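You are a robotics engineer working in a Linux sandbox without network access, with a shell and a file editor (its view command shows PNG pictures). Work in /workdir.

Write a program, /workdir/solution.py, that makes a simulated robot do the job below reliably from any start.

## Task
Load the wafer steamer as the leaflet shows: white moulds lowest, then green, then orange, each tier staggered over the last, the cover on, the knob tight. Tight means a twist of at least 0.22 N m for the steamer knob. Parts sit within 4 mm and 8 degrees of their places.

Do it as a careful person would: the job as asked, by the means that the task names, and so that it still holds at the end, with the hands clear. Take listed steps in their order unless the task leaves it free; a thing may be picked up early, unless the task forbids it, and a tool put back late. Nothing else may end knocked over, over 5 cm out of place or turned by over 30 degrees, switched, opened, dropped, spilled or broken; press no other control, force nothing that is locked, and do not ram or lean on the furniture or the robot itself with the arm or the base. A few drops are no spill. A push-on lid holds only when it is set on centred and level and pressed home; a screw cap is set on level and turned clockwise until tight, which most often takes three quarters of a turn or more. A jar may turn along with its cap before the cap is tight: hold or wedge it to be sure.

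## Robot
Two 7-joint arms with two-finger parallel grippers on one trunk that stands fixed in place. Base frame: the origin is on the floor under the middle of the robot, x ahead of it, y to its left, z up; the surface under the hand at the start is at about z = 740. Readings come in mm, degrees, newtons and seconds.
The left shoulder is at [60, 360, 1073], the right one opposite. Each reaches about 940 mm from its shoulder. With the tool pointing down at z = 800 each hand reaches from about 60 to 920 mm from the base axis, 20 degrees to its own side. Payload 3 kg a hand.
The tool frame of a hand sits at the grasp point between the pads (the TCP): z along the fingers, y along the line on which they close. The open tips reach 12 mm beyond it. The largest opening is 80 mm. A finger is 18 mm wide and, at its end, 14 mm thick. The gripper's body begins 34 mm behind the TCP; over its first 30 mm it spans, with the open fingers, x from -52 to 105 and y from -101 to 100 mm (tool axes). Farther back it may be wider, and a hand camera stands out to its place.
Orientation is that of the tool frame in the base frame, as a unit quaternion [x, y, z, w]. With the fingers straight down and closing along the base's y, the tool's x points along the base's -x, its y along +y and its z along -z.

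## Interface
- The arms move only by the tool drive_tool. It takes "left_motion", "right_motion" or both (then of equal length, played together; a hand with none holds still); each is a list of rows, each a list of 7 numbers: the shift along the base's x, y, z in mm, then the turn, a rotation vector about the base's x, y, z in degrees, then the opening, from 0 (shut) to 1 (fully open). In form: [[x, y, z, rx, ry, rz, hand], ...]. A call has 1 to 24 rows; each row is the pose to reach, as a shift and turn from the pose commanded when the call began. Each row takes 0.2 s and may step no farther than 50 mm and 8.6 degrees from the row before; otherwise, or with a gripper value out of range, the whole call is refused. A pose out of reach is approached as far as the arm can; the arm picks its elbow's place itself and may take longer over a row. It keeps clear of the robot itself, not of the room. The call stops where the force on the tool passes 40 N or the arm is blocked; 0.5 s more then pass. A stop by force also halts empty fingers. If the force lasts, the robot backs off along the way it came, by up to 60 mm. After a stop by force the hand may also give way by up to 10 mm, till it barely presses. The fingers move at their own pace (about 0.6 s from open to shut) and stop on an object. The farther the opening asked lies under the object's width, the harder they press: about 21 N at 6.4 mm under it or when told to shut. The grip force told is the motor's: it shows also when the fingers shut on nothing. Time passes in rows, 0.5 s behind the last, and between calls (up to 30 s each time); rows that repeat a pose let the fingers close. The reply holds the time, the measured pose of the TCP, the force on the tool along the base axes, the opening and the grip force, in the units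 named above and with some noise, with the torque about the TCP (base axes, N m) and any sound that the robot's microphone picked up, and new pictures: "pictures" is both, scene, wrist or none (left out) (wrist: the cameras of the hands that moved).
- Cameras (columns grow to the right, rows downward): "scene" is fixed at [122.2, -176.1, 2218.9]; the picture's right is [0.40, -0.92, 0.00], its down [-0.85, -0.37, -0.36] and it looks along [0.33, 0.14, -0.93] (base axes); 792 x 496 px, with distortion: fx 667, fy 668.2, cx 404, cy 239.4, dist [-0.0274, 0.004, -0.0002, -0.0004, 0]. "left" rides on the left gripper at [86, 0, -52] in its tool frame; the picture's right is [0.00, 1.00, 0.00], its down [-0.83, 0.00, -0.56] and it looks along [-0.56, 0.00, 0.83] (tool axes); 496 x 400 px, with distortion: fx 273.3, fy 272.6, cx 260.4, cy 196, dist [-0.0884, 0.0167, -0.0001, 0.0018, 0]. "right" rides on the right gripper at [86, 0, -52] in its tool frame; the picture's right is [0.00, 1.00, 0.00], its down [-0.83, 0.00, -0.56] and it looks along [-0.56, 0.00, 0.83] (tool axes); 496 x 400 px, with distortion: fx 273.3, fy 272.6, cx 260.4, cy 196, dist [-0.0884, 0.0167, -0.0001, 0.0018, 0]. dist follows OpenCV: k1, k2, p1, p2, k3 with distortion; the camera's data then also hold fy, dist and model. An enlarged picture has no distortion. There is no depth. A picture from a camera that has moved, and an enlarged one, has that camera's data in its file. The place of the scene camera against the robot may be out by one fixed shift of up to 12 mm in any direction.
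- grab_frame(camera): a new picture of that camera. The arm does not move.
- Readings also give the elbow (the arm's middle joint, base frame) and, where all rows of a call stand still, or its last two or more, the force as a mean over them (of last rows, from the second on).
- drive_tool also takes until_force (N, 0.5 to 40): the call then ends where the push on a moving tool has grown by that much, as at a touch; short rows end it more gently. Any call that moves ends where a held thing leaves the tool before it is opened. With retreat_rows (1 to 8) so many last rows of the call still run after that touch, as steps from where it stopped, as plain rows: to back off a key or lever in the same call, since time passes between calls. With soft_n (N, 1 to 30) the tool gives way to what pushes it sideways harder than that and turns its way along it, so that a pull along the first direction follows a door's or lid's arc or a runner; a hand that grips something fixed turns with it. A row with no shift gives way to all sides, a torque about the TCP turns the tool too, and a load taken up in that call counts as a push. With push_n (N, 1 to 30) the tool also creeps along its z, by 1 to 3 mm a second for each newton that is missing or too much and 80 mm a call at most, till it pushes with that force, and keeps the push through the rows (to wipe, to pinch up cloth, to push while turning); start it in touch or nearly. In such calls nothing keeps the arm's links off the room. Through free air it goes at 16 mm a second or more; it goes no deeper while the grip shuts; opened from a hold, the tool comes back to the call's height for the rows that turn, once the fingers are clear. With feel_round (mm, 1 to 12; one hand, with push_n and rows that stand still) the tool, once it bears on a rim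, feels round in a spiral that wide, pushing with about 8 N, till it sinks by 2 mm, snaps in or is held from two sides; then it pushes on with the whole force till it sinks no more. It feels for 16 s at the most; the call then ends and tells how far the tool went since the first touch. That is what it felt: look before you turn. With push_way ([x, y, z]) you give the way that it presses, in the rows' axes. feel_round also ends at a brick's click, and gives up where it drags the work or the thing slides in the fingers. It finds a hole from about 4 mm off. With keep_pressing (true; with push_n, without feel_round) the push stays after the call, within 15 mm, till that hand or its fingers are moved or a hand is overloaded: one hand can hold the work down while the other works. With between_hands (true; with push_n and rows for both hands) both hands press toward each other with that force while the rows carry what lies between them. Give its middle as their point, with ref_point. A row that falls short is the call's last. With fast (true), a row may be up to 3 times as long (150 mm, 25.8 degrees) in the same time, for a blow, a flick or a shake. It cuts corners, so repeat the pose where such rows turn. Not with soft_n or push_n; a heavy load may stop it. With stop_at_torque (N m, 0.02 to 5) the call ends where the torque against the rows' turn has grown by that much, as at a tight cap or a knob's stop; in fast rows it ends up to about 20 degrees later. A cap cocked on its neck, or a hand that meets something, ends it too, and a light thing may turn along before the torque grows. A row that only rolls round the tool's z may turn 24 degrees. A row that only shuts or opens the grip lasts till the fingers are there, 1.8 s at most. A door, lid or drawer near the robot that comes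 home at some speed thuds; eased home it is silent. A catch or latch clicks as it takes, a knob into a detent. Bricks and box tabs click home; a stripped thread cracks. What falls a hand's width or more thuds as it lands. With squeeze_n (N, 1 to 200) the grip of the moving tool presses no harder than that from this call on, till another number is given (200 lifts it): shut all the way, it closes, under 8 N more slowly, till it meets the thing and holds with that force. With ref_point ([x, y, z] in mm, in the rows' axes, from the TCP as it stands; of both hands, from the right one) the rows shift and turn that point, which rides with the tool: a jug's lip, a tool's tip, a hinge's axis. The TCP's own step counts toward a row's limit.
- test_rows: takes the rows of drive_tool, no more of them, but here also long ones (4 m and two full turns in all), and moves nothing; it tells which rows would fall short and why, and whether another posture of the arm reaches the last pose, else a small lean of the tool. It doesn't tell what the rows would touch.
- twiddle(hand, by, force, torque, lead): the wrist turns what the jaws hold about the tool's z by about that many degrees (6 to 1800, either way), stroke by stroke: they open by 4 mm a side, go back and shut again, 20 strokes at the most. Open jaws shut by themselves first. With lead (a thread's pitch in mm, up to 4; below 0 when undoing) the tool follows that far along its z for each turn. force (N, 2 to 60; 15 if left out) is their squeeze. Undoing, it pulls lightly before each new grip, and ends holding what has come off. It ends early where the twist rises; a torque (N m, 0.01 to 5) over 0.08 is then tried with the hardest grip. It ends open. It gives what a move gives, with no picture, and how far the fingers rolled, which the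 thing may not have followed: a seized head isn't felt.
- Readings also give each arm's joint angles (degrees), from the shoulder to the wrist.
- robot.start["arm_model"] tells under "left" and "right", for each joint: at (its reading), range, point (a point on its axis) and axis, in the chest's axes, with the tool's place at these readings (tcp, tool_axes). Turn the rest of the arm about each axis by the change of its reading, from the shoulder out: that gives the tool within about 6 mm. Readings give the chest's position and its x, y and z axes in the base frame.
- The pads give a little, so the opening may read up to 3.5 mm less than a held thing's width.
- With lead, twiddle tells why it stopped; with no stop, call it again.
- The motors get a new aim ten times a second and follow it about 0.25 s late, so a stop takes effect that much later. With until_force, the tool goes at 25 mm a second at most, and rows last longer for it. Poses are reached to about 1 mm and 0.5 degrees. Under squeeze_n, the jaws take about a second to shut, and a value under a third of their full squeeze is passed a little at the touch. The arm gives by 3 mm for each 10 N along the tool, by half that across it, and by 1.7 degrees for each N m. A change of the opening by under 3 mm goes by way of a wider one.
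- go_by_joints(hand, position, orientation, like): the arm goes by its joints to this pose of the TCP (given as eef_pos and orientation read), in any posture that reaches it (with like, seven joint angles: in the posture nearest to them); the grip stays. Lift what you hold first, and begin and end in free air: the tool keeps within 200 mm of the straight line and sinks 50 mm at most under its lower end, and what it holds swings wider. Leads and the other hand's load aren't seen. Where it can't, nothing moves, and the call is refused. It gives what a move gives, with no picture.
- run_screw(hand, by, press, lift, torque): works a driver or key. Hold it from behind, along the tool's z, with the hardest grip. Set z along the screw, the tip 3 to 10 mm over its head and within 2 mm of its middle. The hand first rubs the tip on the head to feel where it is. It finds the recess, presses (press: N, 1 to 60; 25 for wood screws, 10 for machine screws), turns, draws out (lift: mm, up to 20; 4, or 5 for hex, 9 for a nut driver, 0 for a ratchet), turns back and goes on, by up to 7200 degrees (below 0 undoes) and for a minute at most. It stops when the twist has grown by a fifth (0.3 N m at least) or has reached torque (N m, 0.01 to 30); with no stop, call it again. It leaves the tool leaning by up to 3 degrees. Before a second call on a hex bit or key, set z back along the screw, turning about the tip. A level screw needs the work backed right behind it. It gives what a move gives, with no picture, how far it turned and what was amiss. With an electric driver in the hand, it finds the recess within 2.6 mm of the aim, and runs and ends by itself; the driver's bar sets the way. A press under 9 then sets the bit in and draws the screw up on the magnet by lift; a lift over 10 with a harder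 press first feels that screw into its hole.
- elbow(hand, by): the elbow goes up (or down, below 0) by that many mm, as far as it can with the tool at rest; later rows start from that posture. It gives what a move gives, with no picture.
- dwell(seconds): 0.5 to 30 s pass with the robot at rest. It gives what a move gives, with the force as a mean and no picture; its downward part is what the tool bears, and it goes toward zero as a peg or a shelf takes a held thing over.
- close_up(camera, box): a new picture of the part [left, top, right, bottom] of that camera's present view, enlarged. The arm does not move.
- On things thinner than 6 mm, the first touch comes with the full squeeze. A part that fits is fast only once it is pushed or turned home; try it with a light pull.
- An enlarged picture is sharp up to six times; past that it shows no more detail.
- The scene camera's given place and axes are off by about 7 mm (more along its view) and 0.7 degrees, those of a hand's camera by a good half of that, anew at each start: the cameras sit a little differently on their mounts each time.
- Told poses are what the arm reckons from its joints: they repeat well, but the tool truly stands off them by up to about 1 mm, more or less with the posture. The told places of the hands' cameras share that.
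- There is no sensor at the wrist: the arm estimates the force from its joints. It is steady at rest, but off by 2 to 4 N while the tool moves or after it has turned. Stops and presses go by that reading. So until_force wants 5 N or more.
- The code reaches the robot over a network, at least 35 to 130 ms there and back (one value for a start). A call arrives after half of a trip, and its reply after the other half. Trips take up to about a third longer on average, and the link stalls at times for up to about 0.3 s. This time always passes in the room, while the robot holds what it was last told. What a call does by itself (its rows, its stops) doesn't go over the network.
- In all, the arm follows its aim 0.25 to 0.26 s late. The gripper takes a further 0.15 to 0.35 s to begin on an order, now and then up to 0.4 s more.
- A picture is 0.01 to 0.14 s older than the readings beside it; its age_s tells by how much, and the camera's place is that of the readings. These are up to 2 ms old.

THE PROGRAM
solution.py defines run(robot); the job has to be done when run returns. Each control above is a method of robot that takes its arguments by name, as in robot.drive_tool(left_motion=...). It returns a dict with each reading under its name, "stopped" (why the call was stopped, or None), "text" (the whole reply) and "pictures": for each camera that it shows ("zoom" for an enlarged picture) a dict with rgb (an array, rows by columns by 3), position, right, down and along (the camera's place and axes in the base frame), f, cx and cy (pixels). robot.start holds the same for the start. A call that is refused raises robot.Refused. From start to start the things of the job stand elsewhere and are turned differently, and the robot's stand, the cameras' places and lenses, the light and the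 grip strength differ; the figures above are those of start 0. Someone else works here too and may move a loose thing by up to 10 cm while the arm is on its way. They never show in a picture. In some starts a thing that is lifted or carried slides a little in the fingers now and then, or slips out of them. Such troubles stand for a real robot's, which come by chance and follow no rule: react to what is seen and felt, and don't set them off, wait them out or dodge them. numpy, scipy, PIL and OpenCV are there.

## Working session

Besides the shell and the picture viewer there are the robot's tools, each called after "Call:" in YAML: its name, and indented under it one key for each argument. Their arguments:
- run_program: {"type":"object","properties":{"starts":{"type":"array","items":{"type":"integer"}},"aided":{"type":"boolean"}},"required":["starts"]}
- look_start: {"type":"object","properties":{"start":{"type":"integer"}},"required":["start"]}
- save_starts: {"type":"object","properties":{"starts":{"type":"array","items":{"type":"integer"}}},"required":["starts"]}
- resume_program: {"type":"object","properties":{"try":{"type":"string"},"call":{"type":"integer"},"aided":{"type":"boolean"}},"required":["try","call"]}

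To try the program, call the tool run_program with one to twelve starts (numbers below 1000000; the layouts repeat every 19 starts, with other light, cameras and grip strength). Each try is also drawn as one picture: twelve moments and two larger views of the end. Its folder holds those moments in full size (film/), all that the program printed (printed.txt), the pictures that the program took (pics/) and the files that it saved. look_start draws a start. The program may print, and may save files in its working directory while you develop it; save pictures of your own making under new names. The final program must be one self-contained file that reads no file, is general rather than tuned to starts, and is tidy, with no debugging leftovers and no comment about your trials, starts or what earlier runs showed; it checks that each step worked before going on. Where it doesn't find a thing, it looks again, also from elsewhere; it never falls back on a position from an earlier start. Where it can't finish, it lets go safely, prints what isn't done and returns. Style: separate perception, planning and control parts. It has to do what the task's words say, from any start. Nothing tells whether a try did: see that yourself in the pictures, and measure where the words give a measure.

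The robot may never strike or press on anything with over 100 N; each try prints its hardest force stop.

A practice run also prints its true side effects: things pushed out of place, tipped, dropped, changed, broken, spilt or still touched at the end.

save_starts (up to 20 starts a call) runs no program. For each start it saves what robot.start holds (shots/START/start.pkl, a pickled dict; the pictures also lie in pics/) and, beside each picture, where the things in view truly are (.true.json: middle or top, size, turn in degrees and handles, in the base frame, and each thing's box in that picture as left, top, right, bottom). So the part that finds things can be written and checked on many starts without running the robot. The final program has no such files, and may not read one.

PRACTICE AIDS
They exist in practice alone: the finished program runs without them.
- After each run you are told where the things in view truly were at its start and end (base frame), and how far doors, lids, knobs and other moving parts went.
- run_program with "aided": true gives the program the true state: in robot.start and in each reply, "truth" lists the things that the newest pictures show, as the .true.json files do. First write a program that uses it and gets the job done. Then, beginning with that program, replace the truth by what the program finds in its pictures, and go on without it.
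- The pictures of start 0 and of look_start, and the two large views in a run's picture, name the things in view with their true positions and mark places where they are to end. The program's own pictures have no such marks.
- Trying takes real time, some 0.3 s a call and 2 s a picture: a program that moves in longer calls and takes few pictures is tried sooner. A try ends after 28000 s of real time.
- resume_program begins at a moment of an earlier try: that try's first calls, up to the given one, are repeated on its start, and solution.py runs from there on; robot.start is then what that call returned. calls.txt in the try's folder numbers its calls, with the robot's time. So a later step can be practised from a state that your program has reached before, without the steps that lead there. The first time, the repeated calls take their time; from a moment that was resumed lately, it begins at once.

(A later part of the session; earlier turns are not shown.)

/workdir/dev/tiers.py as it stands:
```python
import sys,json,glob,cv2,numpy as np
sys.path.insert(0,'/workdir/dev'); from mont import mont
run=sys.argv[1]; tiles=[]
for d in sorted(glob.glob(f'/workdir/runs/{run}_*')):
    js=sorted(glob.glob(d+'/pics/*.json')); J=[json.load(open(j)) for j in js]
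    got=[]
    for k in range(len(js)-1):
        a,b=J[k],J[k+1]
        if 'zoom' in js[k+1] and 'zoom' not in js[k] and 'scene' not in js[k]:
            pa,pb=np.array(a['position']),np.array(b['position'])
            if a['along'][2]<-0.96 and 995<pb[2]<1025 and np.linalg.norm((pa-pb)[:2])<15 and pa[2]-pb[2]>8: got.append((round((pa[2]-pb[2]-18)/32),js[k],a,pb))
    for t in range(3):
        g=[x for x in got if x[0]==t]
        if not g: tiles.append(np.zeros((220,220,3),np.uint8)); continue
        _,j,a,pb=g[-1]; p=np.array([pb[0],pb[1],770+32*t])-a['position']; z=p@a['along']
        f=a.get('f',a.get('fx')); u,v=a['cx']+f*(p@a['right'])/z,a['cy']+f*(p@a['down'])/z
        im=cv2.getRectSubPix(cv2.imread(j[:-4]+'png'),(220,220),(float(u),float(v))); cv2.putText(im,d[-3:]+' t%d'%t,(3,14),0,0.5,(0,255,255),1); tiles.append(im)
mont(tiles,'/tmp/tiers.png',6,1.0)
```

```bash
cd /workdir && cmp solution.py solution_v058.py && python3 dev/tiers.py 058 && cp /tmp/tiers.png /tmp/tiers058.png
```

```text
(no output)
```

View /tmp/tiers058.png

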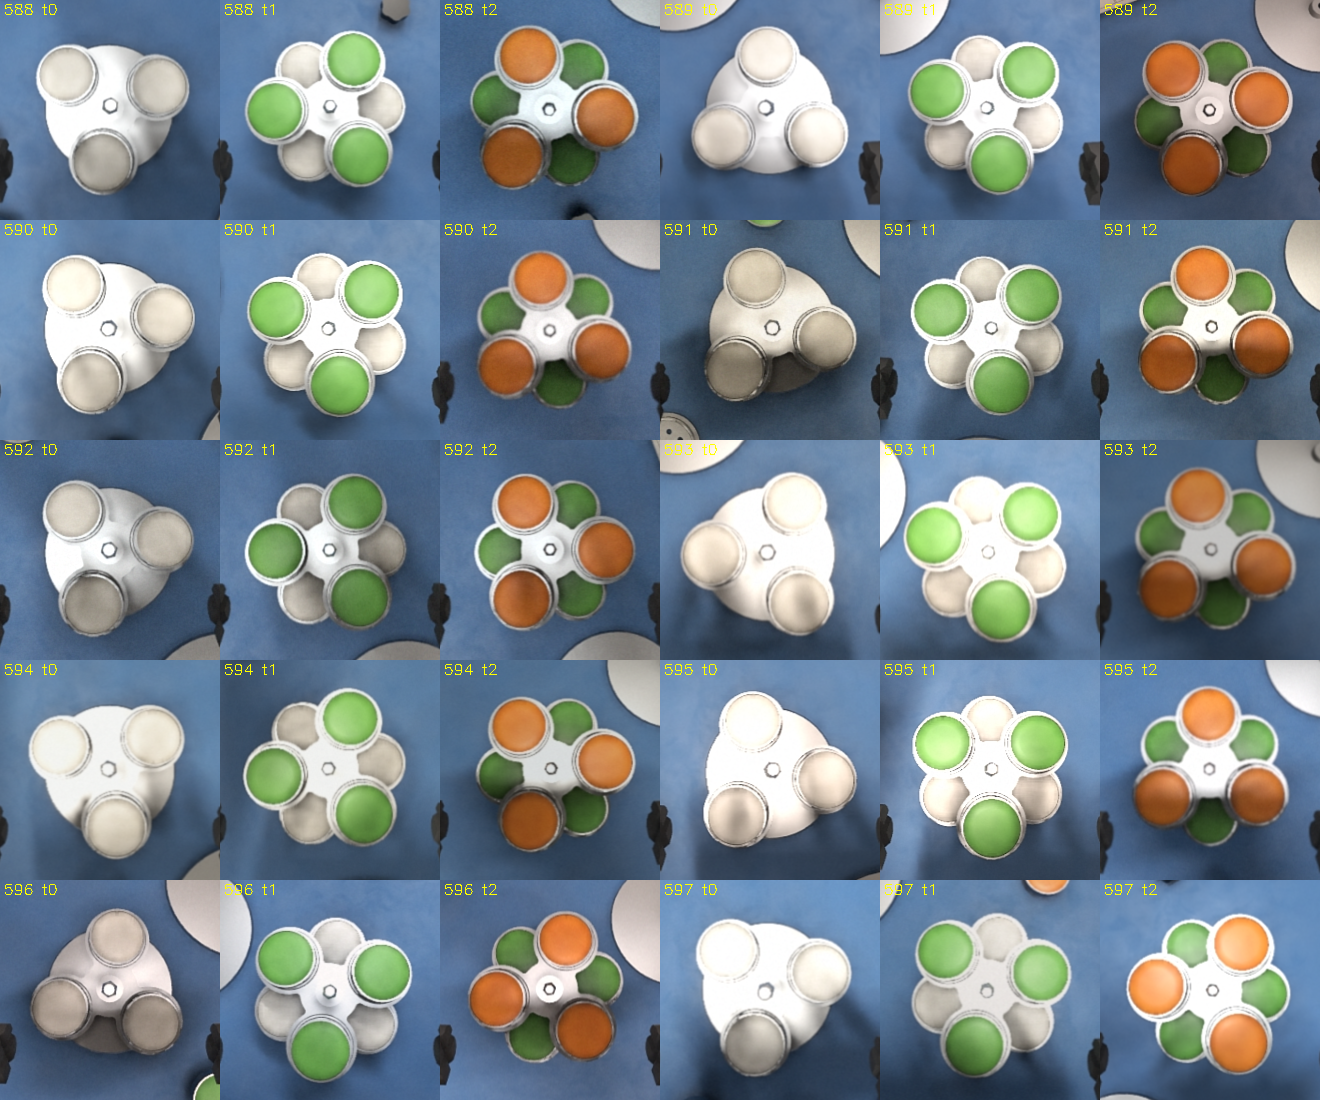

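Call:
run_program:
  starts: [598,599,600,601,602,603,604,605,606,607]

```text
start 598: the program ran to its end; ended at 987 s after 409 calls; force stops 0; side effects: none; picture: runs/059_start598/film.png
truly, at the start (base frame, mm): steamer foot middle [763.0, 121.0, 810.0], turned -91.0 degrees; steamer leaf middle [639.0, 321.0, 756.0], turned -83.0 degrees; white sago mould middle [678.0, -24.0, 749.0], turned -36.0 degrees; white sago mould middle [573.0, -333.0, 749.0], turned 105.0 degrees; white sago mould middle [674.0, -191.0, 749.0], turned -7.0 degrees; steamer leaf middle [827.0, 317.0, 756.0], turned 3.0 degrees; green sago mould middle [633.0, 128.0, 749.0], turned 38.0 degrees; green sago mould middle [914.0, -245.0, 749.0], turned -166.0 degrees; green sago mould middle [764.0, -275.0, 749.0], turned -104.0 degrees; steamer leaf middle [751.0, 521.0, 756.0], turned 82.0 degrees; orange sago mould middle [654.0, -115.0, 749.0], turned 4.0 degrees; orange sago mould middle [657.0, -274.0, 749.0], turned 52.0 degrees; orange sago mould middle [815.0, -386.0, 749.0], turned 109.0 degrees; drip cover middle [854.0, -75.0, 751.0], turned -91.0 degrees; steamer knob middle [900.0, 155.0, 750.0], turned 99.0 degrees
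truly, at the end (base frame, mm): steamer foot middle [765.0, 118.0, 810.0], turned -95.0 degrees; steamer leaf middle [758.0, 108.0, 774.0], turned -35.0 degrees; white sago mould middle [816.0, 113.0, 770.0], turned -41.0 degrees; white sago mould middle [745.0, 162.0, 770.0], turned -32.0 degrees; steamer leaf middle [758.0, 108.0, 838.0], turned -35.0 degrees; green sago mould middle [795.0, 158.0, 802.0], turned 34.0 degrees; green sago mould middle [786.0, 73.0, 802.0], turned 150.0 degrees; green sago mould middle [716.0, 122.0, 802.0], turned -3.0 degrees; steamer leaf middle [771.0, 107.0, 806.0], turned 25.0 degrees; orange sago mould middle [744.0, 163.0, 834.0], turned 0.0 degrees; drip cover middle [765.0, 118.0, 859.0], turned -85.0 degrees; steamer knob middle [765.0, 118.0, 880.0], turned 11.0 degrees
leaf 2: the leaf left the fingers
The knob went 23 degrees past the cover; its last twist read 0.53 N m.
The steamer is loaded and its knob is tight.

start 599: the program ran to its end; ended at 827 s after 339 calls; force stops 0; side effects: none; picture: runs/059_start599/film.png
truly, at the start (base frame, mm): steamer foot middle [655.0, 50.0, 810.0], turned -90.0 degrees; steamer leaf middle [538.0, 248.0, 756.0], turned -80.0 degrees; white sago mould middle [485.0, 14.0, 749.0], turned 48.0 degrees; white sago mould middle [551.0, -435.0, 749.0], turned 44.0 degrees; white sago mould middle [504.0, -257.0, 749.0], turned -86.0 degrees; steamer leaf middle [724.0, 248.0, 756.0], turned -47.0 degrees; green sago mould middle [473.0, -183.0, 749.0], turned -92.0 degrees; green sago mould middle [535.0, -72.0, 749.0], turned 12.0 degrees; green sago mould middle [795.0, -391.0, 749.0], turned -119.0 degrees; steamer leaf middle [552.0, 484.0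, 756.0], turned 170.0 degrees; orange sago mould middle [590.0, -223.0, 749.0], turned -69.0 degrees; orange sago mould middle [599.0, -308.0, 749.0], turned 91.0 degrees; orange sago mould middle [701.0, -343.0, 749.0], turned -176.0 degrees; drip cover middle [747.0, -178.0, 751.0], turned -102.0 degrees; steamer knob middle [519.0, 96.0, 750.0], turned 168.0 degrees
truly, at the end (base frame, mm): steamer foot middle [653.0, 51.0, 810.0], turned -94.0 degrees; steamer leaf middle [647.0, 41.0, 774.0], turned -34.0 degrees; white sago mould middle [704.0, 48.0, 770.0], turned 44.0 degrees; white sago mould middle [626.0, 9.0, 770.0], turned 20.0 degrees; white sago mould middle [631.0, 96.0, 770.0], turned -89.0 degrees; steamer leaf middle [641.0, 52.0, 806.0], turned -93.0 degrees; green sago mould middle [680.0, 93.0, 802.0], turned -85.0 degrees; green sago mould middle [604.0, 54.0, 802.0], turned 10.0 degrees; green sago mould middle [676.0, 7.0, 802.0], turned -122.0 degrees; steamer leaf middle [648.0, 62.0, 838.0], turned -154.0 degrees; orange sago mould middle [632.0, 95.0, 834.0], turned -113.0 degrees; orange sago mould middle [626.0, 11.0, 834.0], turned 161.0 degrees; drip cover middle [654.0, 52.0, 859.0], turned -106.0 degrees; steamer knob middle [653.0, 51.0, 880.0], turned 122.0 degrees
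The knob went 22 degrees past the cover; its last twist read 0.44 N m.
The steamer is loaded and its knob is tight.

start 600: the program ran to its end; ended at 1012 s after 438 calls; force stops 0; side effects: none; picture: runs/059_start600/film.png
truly, at the start (base frame, mm): steamer foot middle [638.0, -44.0, 810.0], turned -87.0 degrees; steamer leaf middle [471.0, 70.0, 756.0], turned 178.0 degrees; white sago mould middle [508.0, -76.0, 749.0], turned 71.0 degrees; white sago mould middle [620.0, -585.0, 749.0], turned -8.0 degrees; white sago mould middle [433.0, -403.0, 749.0], turned -109.0 degrees; steamer leaf middle [681.0, 185.0, 756.0], turned -42.0 degrees; green sago mould middle [454.0, -298.0, 749.0], turned -96.0 degrees; green sago mould middle [481.0, -188.0, 749.0], turned -72.0 degrees; green sago mould middle [640.0, -421.0, 749.0], turned 21.0 degrees; steamer leaf middle [612.0, 420.0, 756.0], turned 65.0 degrees; orange sago mould middle [538.0, -270.0, 749.0], turned -79.0 degrees; orange sago mould middle [517.0, -383.0, 749.0], turned 162.0 degrees; orange sago mould middle [453.0, -552.0, 749.0], turned 114.0 degrees; drip cover middle [686.0, -238.0, 751.0], turned 8.0 degrees; steamer knob middle [415.0, -58.0, 750.0], turned -35.0 degrees; leaflet middle [953.0, 3.0, 873.0], turned -88.0 degrees
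truly, at the end (base frame, mm): steamer foot middle [639.0, -44.0, 810.0], turned -93.0 degrees; steamer leaf middle [634.0, -33.0, 774.0], turned -154.0 degrees; white sago mould middle [612.0, -87.0, 770.0], turned -166.0 degrees; steamer leaf middle [627.0, -44.0, 806.0], turned -93.0 degrees; green sago mould middle [662.0, -90.0, 802.0], turned 14.0 degrees; drip cover middle [639.0, -44.0, 859.0], turned 6.0 degrees; steamer knob middle [639.0, -44.0, 880.0], turned -72.0 degrees
leaf 1: the leaf left the fingers
white mould 2: the arm met something on its way down to the mould
cover: the cover left the fingers
The knob went 22 degrees past the cover; its last twist read 0.46 N m.
The steamer is loaded and its knob is tight.

start 601: the program ran to its end; ended at 942 s after 400 calls; force stops 0; side effects: none; picture: runs/059_start601/film.png
truly, at the start (base frame, mm): steamer foot middle [707.0, -45.0, 810.0], turned -92.0 degrees; steamer leaf middle [582.0, 154.0, 756.0], turned -78.0 degrees; white sago mould middle [602.0, -290.0, 749.0], turned -151.0 degrees; white sago mould middle [803.0, -435.0, 749.0], turned -49.0 degrees; white sago mould middle [532.0, -110.0, 749.0], turned 108.0 degrees; steamer leaf middle [786.0, 161.0, 756.0], turned -42.0 degrees; green sago mould middle [519.0, -204.0, 749.0], turned 117.0 degrees; green sago mould middle [639.0, -182.0, 749.0], turned 129.0 degrees; green sago mould middle [732.0, -536.0, 749.0], turned 135.0 degrees; steamer leaf middle [758.0, 386.0, 756.0], turned 100.0 degrees; orange sago mould middle [601.0, -564.0, 749.0], turned 155.0 degrees; orange sago mould middle [546.0, -451.0, 749.0], turned -162.0 degrees; orange sago mould middle [643.0, -410.0, 749.0], turned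 122.0 degrees; drip cover middle [798.0, -243.0, 751.0], turned -89.0 degrees; steamer knob middle [574.0, -11.0, 750.0], turned 57.0 degrees
truly, at the end (base frame, mm): steamer foot middle [705.0, -46.0, 810.0], turned -97.0 degrees; steamer leaf middle [717.0, -48.0, 774.0], turned 83.0 degrees; white sago mould middle [675.0, -87.0, 770.0], turned 175.0 degrees; white sago mould middle [755.0, -53.0, 770.0], turned -14.0 degrees; white sago mould middle [685.0, 0.0, 770.0], turned 104.0 degrees; steamer leaf middle [712.0, -36.0, 806.0], turned 144.0 degrees; green sago mould middle [735.0, -6.0, 802.0], turned 123.0 degrees; green sago mould middle [725.0, -92.0, 802.0], turned 65.0 degrees; green sago mould middle [655.0, -40.0, 802.0], turned 131.0 degrees; steamer leaf middle [717.0, -47.0, 838.0], turned 84.0 degrees; orange sago mould middle [676.0, -85.0, 834.0], turned 111.0 degrees; orange sago mould middle [685.0, 1.0, 834.0], turned 109.0 degrees; drip cover middle [705.0, -46.0, 859.0], turned -94.0 degrees; steamer knob middle [705.0, -46.0, 880.0], turned 41.0 degrees
leaf 2: the leaf left the fingers
leaf 2: the fingers missed the leaf
The knob went 20 degrees past the cover; its last twist read 0.41 N m.
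The steamer is loaded and its knob is tight.

start 602: the program ran to its end; ended at 907 s after 373 calls; force stops 0; side effects: none; picture: runs/059_start602/film.png
truly, at the start (base frame, mm): steamer foot middle [776.0, 38.0, 810.0], turned -175.0 degrees; steamer leaf middle [539.0, 246.0, 756.0], turned -83.0 degrees; white sago mould middle [526.0, -54.0, 749.0], turned -82.0 degrees; white sago mould middle [486.0, -416.0, 749.0], turned -170.0 degrees; white sago mould middle [480.0, -300.0, 749.0], turned -99.0 degrees; steamer leaf middle [733.0, 281.0, 756.0], turned -39.0 degrees; green sago mould middle [547.0, -170.0, 749.0], turned 124.0 degrees; green sago mould middle [663.0, -303.0, 749.0], turned 67.0 degrees; green sago mould middle [639.0, -485.0, 749.0], turned -15.0 degrees; steamer leaf middle [725.0, 499.0, 756.0], turned -81.0 degrees; orange sago mould middle [577.0, -298.0, 749.0], turned 6.0 degrees; orange sago mould middle [851.0, -305.0, 749.0], turned -126.0 degrees; orange sago mould middle [631.0, -384.0, 749.0], turned -7.0 degrees; drip cover middle [707.0, -164.0, 751.0], turned -90.0 degrees; steamer knob middle [612.0, 20.0, 750.0], turned 151.0 degrees; leaflet middle [975.0, 60.0, 873.0], turned -87.0 degrees
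truly, at the end (base frame, mm): steamer foot middle [743.0, 57.0, 810.0], turned 177.0 degrees; steamer leaf middle [732.0, 63.0, 806.0], turned -123.0 degrees; white sago mould middle [787.0, 29.0, 770.0], turned -90.0 degrees; white sago mould middle [699.0, 34.0, 770.0], turned -8.0 degrees; white sago mould middle [747.0, 107.0, 770.0], turned -87.0 degrees; steamer leaf middle [732.0, 51.0, 774.0], turned -63.0 degrees; green sago mould middle [787.0, 79.0, 802.0], turned 116.0 degrees; green sago mould middle [701.0, 84.0, 802.0], turned 50.0 degrees; green sago mould middle [741.0, 6.0, 802.0], turned -32.0 degrees; steamer leaf middle [754.0, 50.0, 838.0], turned 57.0 degrees; orange sago mould middle [745.0, 106.0, 834.0], turned -41.0 degrees; orange sago mould middle [700.0, 34.0, 834.0], turned -133.0 degrees; drip cover middle [744.0, 56.0, 859.0], turned -118.0 degrees; steamer knob middle [743.0, 57.0, 880.0], turned 110.0 degrees
green mould 2: the mould left the fingers
The knob went 23 degrees past the cover; its last twist read 0.47 N m.
The steamer is loaded and its knob is tight.

start 603: the program ran to its end; ended at 829 s after 351 calls; force stops 0; side effects: none; picture: runs/059_start603/film.png
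truly, at the start (base frame, mm): steamer foot middle [740.0, 90.0, 810.0], turned 94.0 degrees; steamer leaf middle [536.0, 272.0, 756.0], turned -86.0 degrees; white sago mould middle [495.0, 102.0, 749.0], turned 83.0 degrees; white sago mould middle [508.0, -167.0, 749.0], turned -83.0 degrees; white sago mould middle [682.0, -398.0, 749.0], turned 110.0 degrees; steamer leaf middle [721.0, 296.0, 756.0], turned -45.0 degrees; green sago mould middle [524.0, -64.0, 749.0], turned 136.0 degrees; green sago mould middle [853.0, -256.0, 749.0], turned 41.0 degrees; green sago mould middle [711.0, -245.0, 749.0], turned 159.0 degrees; steamer leaf middle [638.0, 539.0, 756.0], turned -95.0 degrees; orange sago mould middle [588.0, -149.0, 749.0], turned -103.0 degrees; orange sago mould middle [473.0, -280.0, 749.0], turned -169.0 degrees; orange sago mould middle [565.0, -278.0, 749.0], turned 23.0 degrees; drip cover middle [734.0, -103.0, 751.0], turned -89.0 degrees; steamer knob middle [621.0, 57.0, 750.0], turned -76.0 degrees; leaflet middle [968.0, 116.0, 873.0], turned -97.0 degrees
truly, at the end (base frame, mm): steamer foot middle [740.0, 90.0, 810.0], turned 91.0 degrees; steamer leaf middle [728.0, 90.0, 806.0], turned -89.0 degrees; white sago mould middle [714.0, 133.0, 770.0], turned 150.0 degrees; white sago mould middle [791.0, 91.0, 770.0], turned -86.0 degrees; white sago mould middle [715.0, 46.0, 770.0], turned -93.0 degrees; steamer leaf middle [734.0, 79.0, 774.0], turned -29.0 degrees; green sago mould middle [765.0, 134.0, 802.0], turned 134.0 degrees; green sago mould middle [690.0, 89.0, 802.0], turned -144.0 degrees; steamer leaf middle [734.0, 101.0, 838.0], turned -148.0 degrees; drip cover middle [741.0, 91.0, 859.0], turned -135.0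 degrees; steamer knob middle [740.0, 90.0, 880.0], turned -117.0 degrees
The knob went 22 degrees past the cover; its last twist read 0.33 N m.
The steamer is loaded and its knob is tight.

start 604: the program ran to its end; ended at 845 s after 350 calls; force stops 0; side effects: none; picture: runs/059_start604/film.png
truly, at the start (base frame, mm): steamer foot middle [589.0, 90.0, 810.0], turned -94.0 degrees; steamer leaf middle [453.0, 308.0, 756.0], turned -128.0 degrees; white sago mould middle [363.0, 0.0, 749.0], turned -139.0 degrees; white sago mould middle [436.0, -288.0, 749.0], turned 176.0 degrees; white sago mould middle [399.0, -136.0, 749.0], turned -6.0 degrees; steamer leaf middle [680.0, 314.0, 756.0], turned -7.0 degrees; green sago mould middle [528.0, -295.0, 749.0], turned 85.0 degrees; green sago mould middle [490.0, -56.0, 749.0], turned 33.0 degrees; green sago mould middle [498.0, -165.0, 749.0], turned 160.0 degrees; steamer leaf middle [516.0, 524.0, 756.0], turned -14.0 degrees; orange sago mould middle [680.0, -269.0, 749.0], turned 111.0 degrees; orange sago mould middle [360.0, -214.0, 749.0], turned -104.0 degrees; orange sago mould middle [553.0, -399.0, 749.0], turned 145.0 degrees; drip cover middle [656.0, -113.0, 751.0], turned -95.0 degrees; steamer knob middle [375.0, 121.0, 750.0], turned -63.0 degrees; leaflet middle [902.0, 1.0, 873.0], turned -91.0 degrees
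truly, at the end (base frame, mm): steamer foot middle [585.0, 89.0, 810.0], turned -100.0 degrees; steamer leaf middle [581.0, 101.0, 774.0], turned -160.0 degrees; white sago mould middle [567.0, 137.0, 770.0], turned -134.0 degrees; white sago mould middle [552.0, 50.0, 770.0], turned -110.0 degrees; white sago mould middle [634.0, 80.0, 770.0], turned 8.0 degrees; steamer leaf middle [590.0, 77.0, 806.0], turned 20.0 degrees; green sago mould middle [602.0, 42.0, 802.0], turned 80.0 degrees; green sago mould middle [536.0, 98.0, 802.0], turned 27.0 degrees; green sago mould middle [616.0, 127.0, 802.0], turned 154.0 degrees; steamer leaf middle [577.0, 79.0, 838.0], turned -40.0 degrees; orange sago mould middle [567.0, 136.0, 834.0], turned -109.0 degrees; drip cover middle [584.0, 89.0, 859.0], turned -101.0 degrees; steamer knob middle [585.0, 89.0, 880.0], turned -98.0 degrees
leaf 2: the leaf is no longer where it was
The knob went 22 degrees past the cover; its last twist read 0.33 N m.
The steamer is loaded and its knob is tight.

start 605: the program ran to its end; ended at 915 s after 378 calls; force stops 0; side effects: none; picture: runs/059_start605/film.png
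truly, at the start (base frame, mm): steamer foot middle [563.0, 119.0, 810.0], turned -93.0 degrees; steamer leaf middle [452.0, 336.0, 756.0], turned -94.0 degrees; white sago mould middle [367.0, -1.0, 749.0], turned -23.0 degrees; white sago mould middle [380.0, -82.0, 749.0], turned -167.0 degrees; white sago mould middle [358.0, 148.0, 749.0], turned 100.0 degrees; steamer leaf middle [652.0, 346.0, 756.0], turned 79.0 degrees; green sago mould middle [449.0, 151.0, 749.0], turned -3.0 degrees; green sago mould middle [473.0, -61.0, 749.0], turned -64.0 degrees; green sago mould middle [660.0, -210.0, 749.0], turned 77.0 degrees; steamer leaf middle [608.0, 616.0, 756.0], turned -171.0 degrees; orange sago mould middle [484.0, -210.0, 749.0], turned 55.0 degrees; orange sago mould middle [393.0, -275.0, 749.0], turned -62.0 degrees; orange sago mould middle [647.0, -314.0, 749.0], turned -141.0 degrees; drip cover middle [624.0, -75.0, 751.0], turned -90.0 degrees; steamer knob middle [703.0, 72.0, 750.0], turned -90.0 degrees; leaflet middle [881.0, 193.0, 873.0], turned -98.0 degrees
truly, at the end (base frame, mm): steamer foot middle [564.0, 119.0, 810.0], turned -99.0 degrees; steamer leaf middle [552.0, 121.0, 806.0], turned -99.0 degrees; white sago mould middle [532.0, 80.0, 770.0], turned -29.0 degrees; white sago mould middle [614.0, 111.0, 770.0], turned -164.0 degrees; steamer leaf middle [576.0, 117.0, 774.0], turned 81.0 degrees; green sago mould middle [596.0, 158.0, 802.0], turned -40.0 degrees; drip cover middle [564.0, 120.0, 859.0], turned -99.0 degrees; steamer knob middle [564.0, 119.0, 880.0], turned -133.0 degrees
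leaf 2: the leaf left the fingers
green mould 3: the fingers missed the mould
The knob went 23 degrees past the cover; its last twist read 0.49 N m.
The steamer is loaded and its knob is tight.

start 606: the program ran to its end; ended at 879 s after 372 calls; force stops 0; side effects: none; picture: runs/059_start606/film.png
truly, at the start (base frame, mm): steamer foot middle [710.0, 46.0, 810.0], turned 157.0 degrees; steamer leaf middle [484.0, 285.0, 756.0], turned -76.0 degrees; white sago mould middle [435.0, 27.0, 749.0], turned 19.0 degrees; white sago mould middle [471.0, -216.0, 749.0], turned -109.0 degrees; white sago mould middle [540.0, 84.0, 749.0], turned 138.0 degrees; steamer leaf middle [704.0, 270.0, 756.0], turned -25.0 degrees; green sago mould middle [431.0, -69.0, 749.0], turned 158.0 degrees; green sago mould middle [553.0, -28.0, 749.0], turned 140.0 degrees; green sago mould middle [538.0, -305.0, 749.0], turned 74.0 degrees; steamer leaf middle [608.0, 521.0, 756.0], turned -24.0 degrees; orange sago mould middle [639.0, -325.0, 749.0], turned -53.0 degrees; orange sago mould middle [559.0, -440.0, 749.0], turned 166.0 degrees; orange sago mould middle [432.0, -351.0, 749.0], turned -5.0 degrees; drip cover middle [714.0, -157.0, 751.0], turned 4.0 degrees; steamer knob middle [425.0, 147.0, 750.0], turned 55.0 degrees; leaflet middle [945.0, 63.0, 873.0], turned -94.0 degrees
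truly, at the end (base frame, mm): steamer foot middle [710.0, 47.0, 810.0], turned 149.0 degrees; steamer leaf middle [698.0, 47.0, 806.0], turned -91.0 degrees; white sago mould middle [685.0, 4.0, 770.0], turned -60.0 degrees; white sago mould middle [761.0, 47.0, 770.0], turned -97.0 degrees; white sago mould middle [686.0, 90.0, 770.0], turned 150.0 degrees; steamer leaf middle [704.0, 36.0, 774.0], turned -30.0 degrees; green sago mould middle [661.0, 47.0, 802.0], turned 110.0 degrees; green sago mould middle [737.0, 90.0, 802.0], turned 142.0 degrees; green sago mould middle [735.0, 5.0, 802.0], turned 46.0 degrees; steamer leaf middle [704.0, 36.0, 838.0], turned -31.0 degrees; orange sago mould middle [687.0, 90.0, 834.0], turned -26.0 degrees; drip cover middle [710.0, 47.0, 859.0], turned -5.0 degrees; steamer knob middle [710.0, 47.0, 880.0], turned 8.0 degrees
The knob went 24 degrees past the cover; its last twist read 0.31 N m.
The steamer is loaded and its knob is tight.

start 607: the program ran to its end; ended at 841 s after 352 calls; force stops 0; side effects: none; picture: runs/059_start607/film.png
truly, at the start (base frame, mm): steamer foot middle [632.0, 25.0, 810.0], turned -87.0 degrees; steamer leaf middle [538.0, 248.0, 756.0], turned -80.0 degrees; white sago mould middle [776.0, 96.0, 749.0], turned 45.0 degrees; white sago mould middle [601.0, -216.0, 749.0], turned 100.0 degrees; white sago mould middle [501.0, -272.0, 749.0], turned -79.0 degrees; steamer leaf middle [734.0, 264.0, 756.0], turned -36.0 degrees; green sago mould middle [476.0, -62.0, 749.0], turned 6.0 degrees; green sago mould middle [604.0, -127.0, 749.0], turned -85.0 degrees; green sago mould middle [692.0, -372.0, 749.0], turned -110.0 degrees; steamer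 leaf middle [629.0, 475.0, 756.0], turned 169.0 degrees; orange sago mould middle [638.0, -468.0, 749.0], turned 27.0 degrees; orange sago mould middle [502.0, -424.0, 749.0], turned -118.0 degrees; orange sago mould middle [577.0, -340.0, 749.0], turned -83.0 degrees; drip cover middle [755.0, -178.0, 751.0], turned -86.0 degrees; steamer knob middle [490.0, 35.0, 750.0], turned -32.0 degrees
truly, at the end (base frame, mm): steamer foot middle [633.0, 25.0, 810.0], turned -91.0 degrees; steamer leaf middle [620.0, 25.0, 806.0], turned -92.0 degrees; white sago mould middle [683.0, 25.0, 770.0], turned 10.0 degrees; white sago mould middle [608.0, 68.0, 770.0], turned 146.0 degrees; white sago mould middle [608.0, -19.0, 770.0], turned -43.0 degrees; steamer leaf middle [627.0, 14.0, 774.0], turned -30.0 degrees; green sago mould middle [583.0, 26.0, 802.0], turned -48.0 degrees; green sago mould middle [660.0, 66.0, 802.0], turned -80.0 degrees; green sago mould middle [657.0, -20.0, 802.0], turned -114.0 degrees; steamer leaf middle [627.0, 36.0, 838.0], turned -151.0 degrees; orange sago mould middle [609.0, 69.0, 834.0], turned 23.0 degrees; orange sago mould middle [683.0, 23.0, 834.0], turned -122.0 degrees; orange sago mould middle [608.0, -17.0, 834.0], turned -157.0 degrees; drip cover middle [633.0, 25.0, 859.0], turned -90.0 degrees; steamer knob middle [633.0, 25.0, 880.0], turned -70.0 degrees
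leaf 1: the arm met something on its way down to the leaf
The knob went 21 degrees past the cover; its last twist read 0.41 N m.
The steamer is loaded and its knob is tight.
```

```bash
cd /workdir && cmp solution.py solution_v058.py && echo final-is-tested && python3 dev/tiers.py 059 && cp /tmp/tiers.png /tmp/tiers059.png && python3 - <<'E'
import cv2,glob,numpy as np
ims=[]
for f in sorted(glob.glob('/workdir/runs/05[89]_*/film.png')):
    im=cv2.resize(cv2.imread(f)[600:,:640],(400,250),interpolation=cv2.INTER_AREA)
    cv2.putText(im,f.split('start')[1][:3],(5,20),0,.7,(255,255,255),2); ims.append(im)
cv2.imwrite('/tmp/ends.png',np.vstack([np.hstack(ims[i:i+4]) for i in range(0,20,4)]))
E
cat runs/05[89]_*/printed.txt | grep -v "^The " | sed 's/^[^:]*: //; s/\(mould\|leaf\|cover\|knob\)/X/' | sort | uniq -c; grep -ho "read [0-9.]*" runs/05[89]_*/printed.txt | sort | sed -n '1p;$p'
```

```text
final-is-tested
      1 the X is no longer where it was
      7 the X left the fingers
      1 the X stays askew on the rod
      2 the arm met something on its way down to the X
      5 the fingers missed the X
read 0.30
read 0.53
```

View /tmp/tiers059.png

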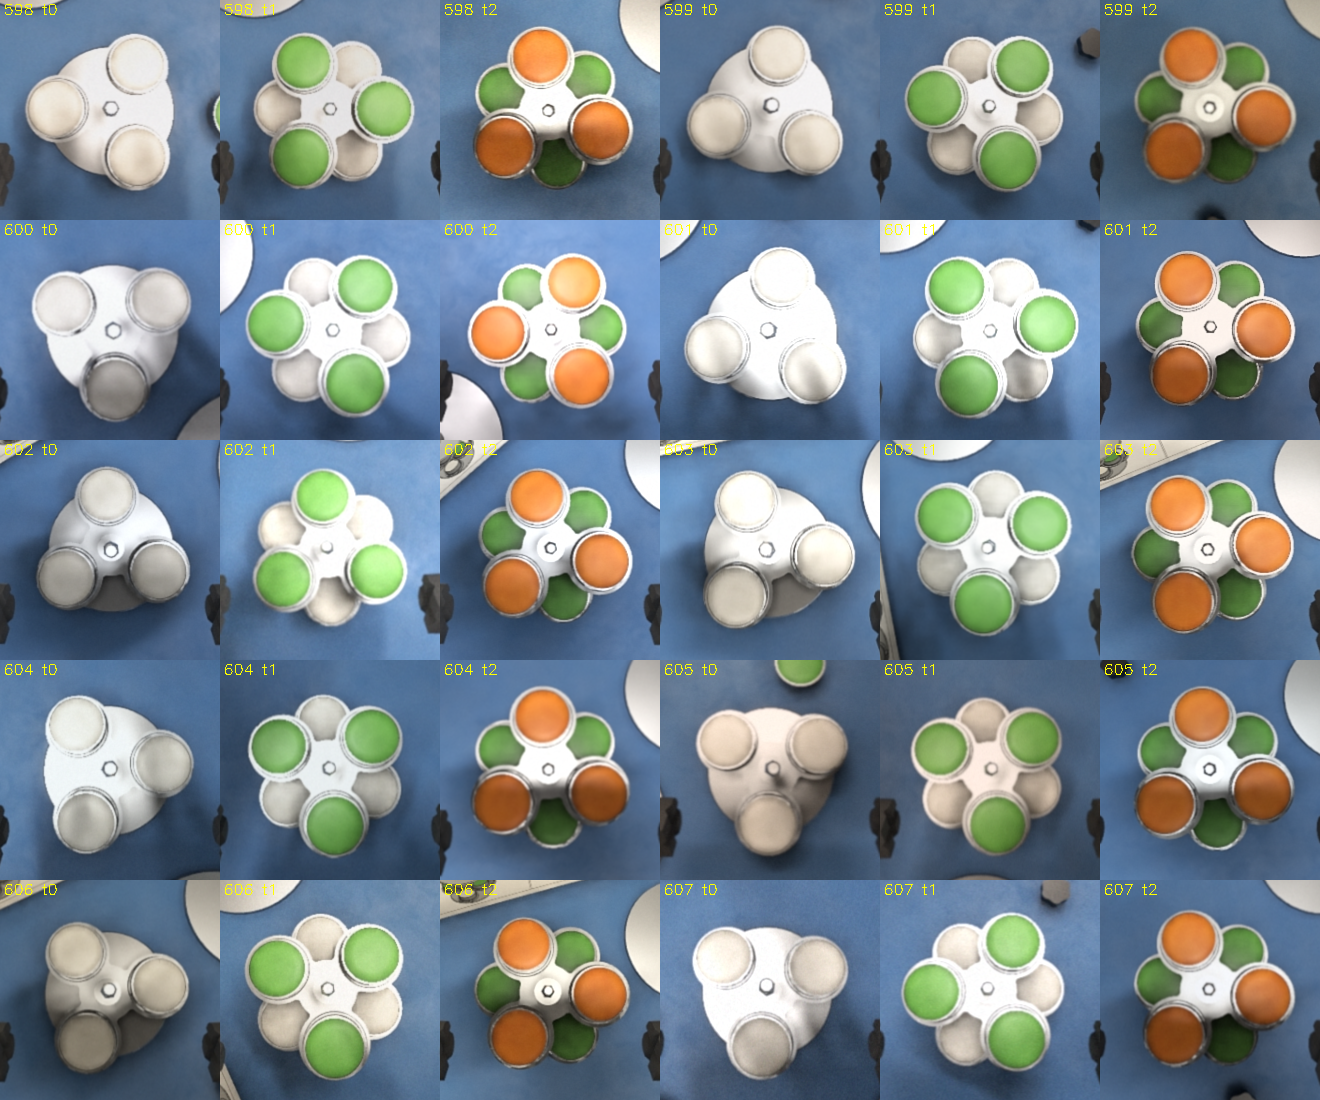

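View /tmp/ends.png

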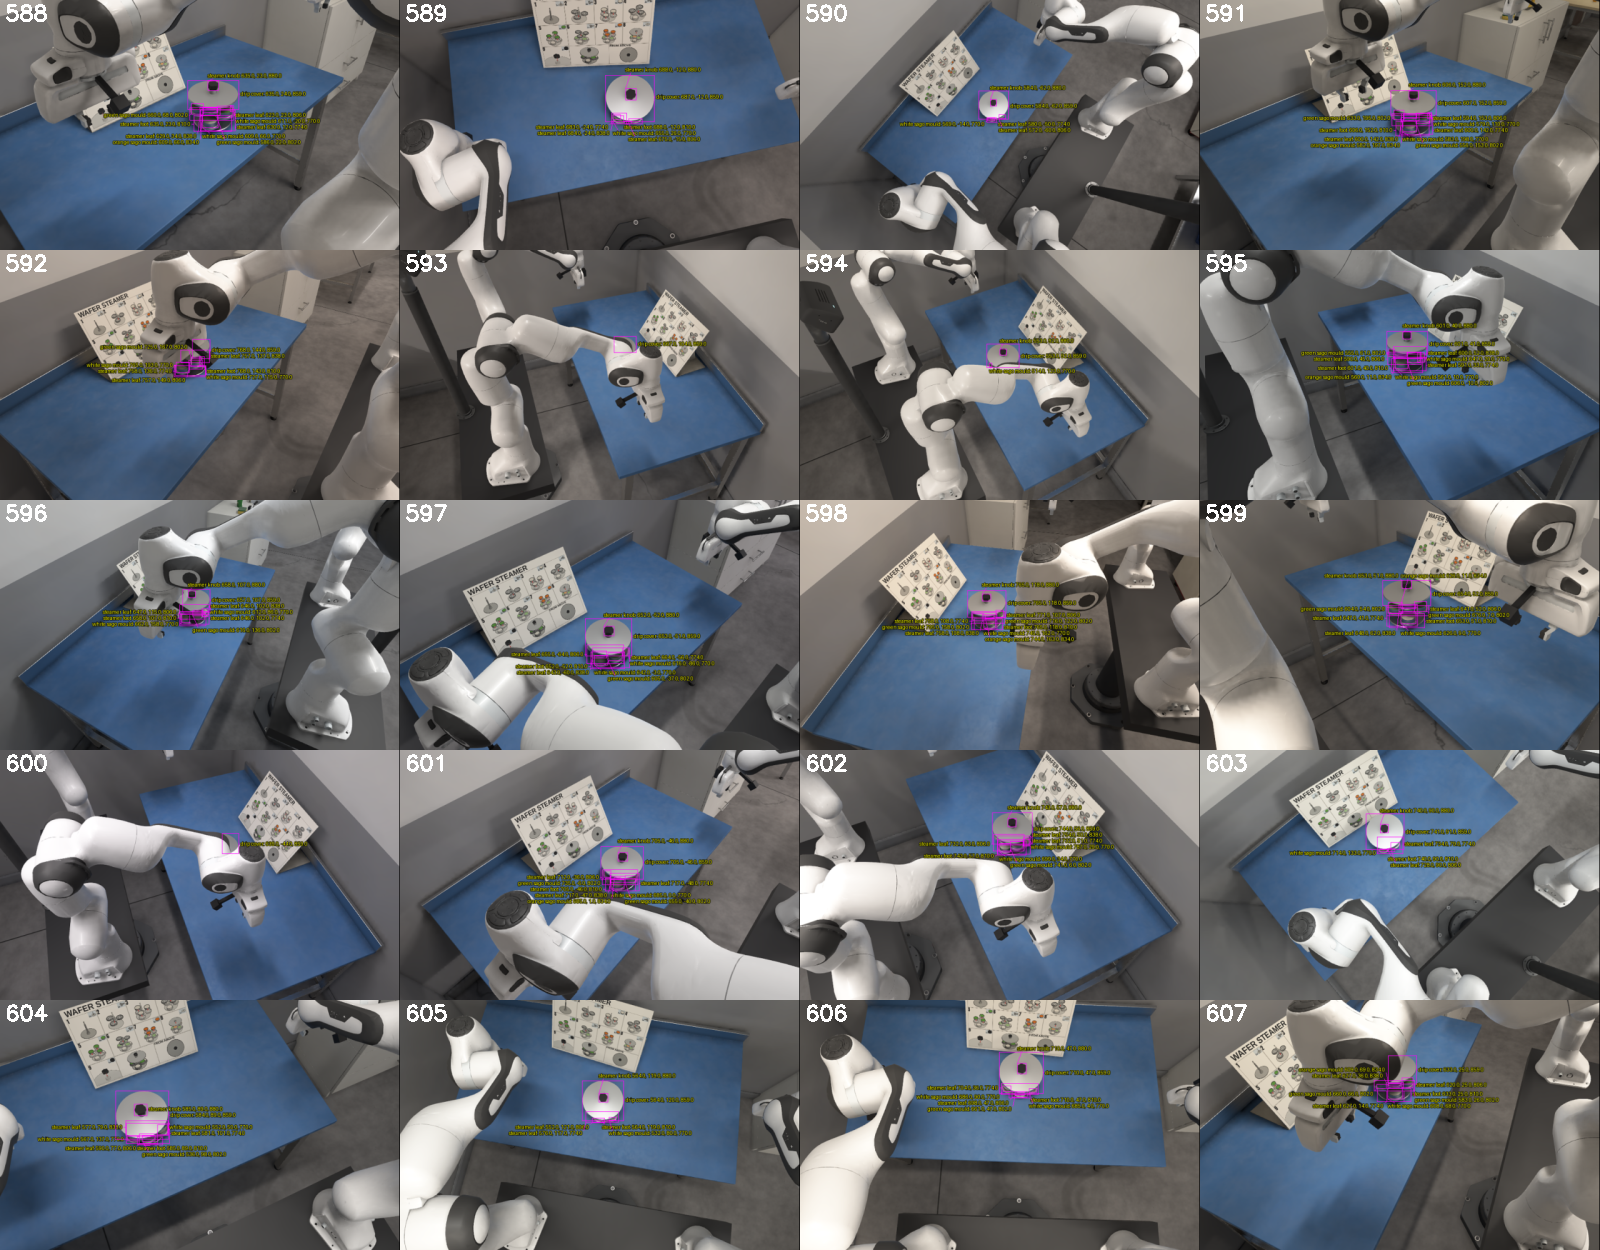

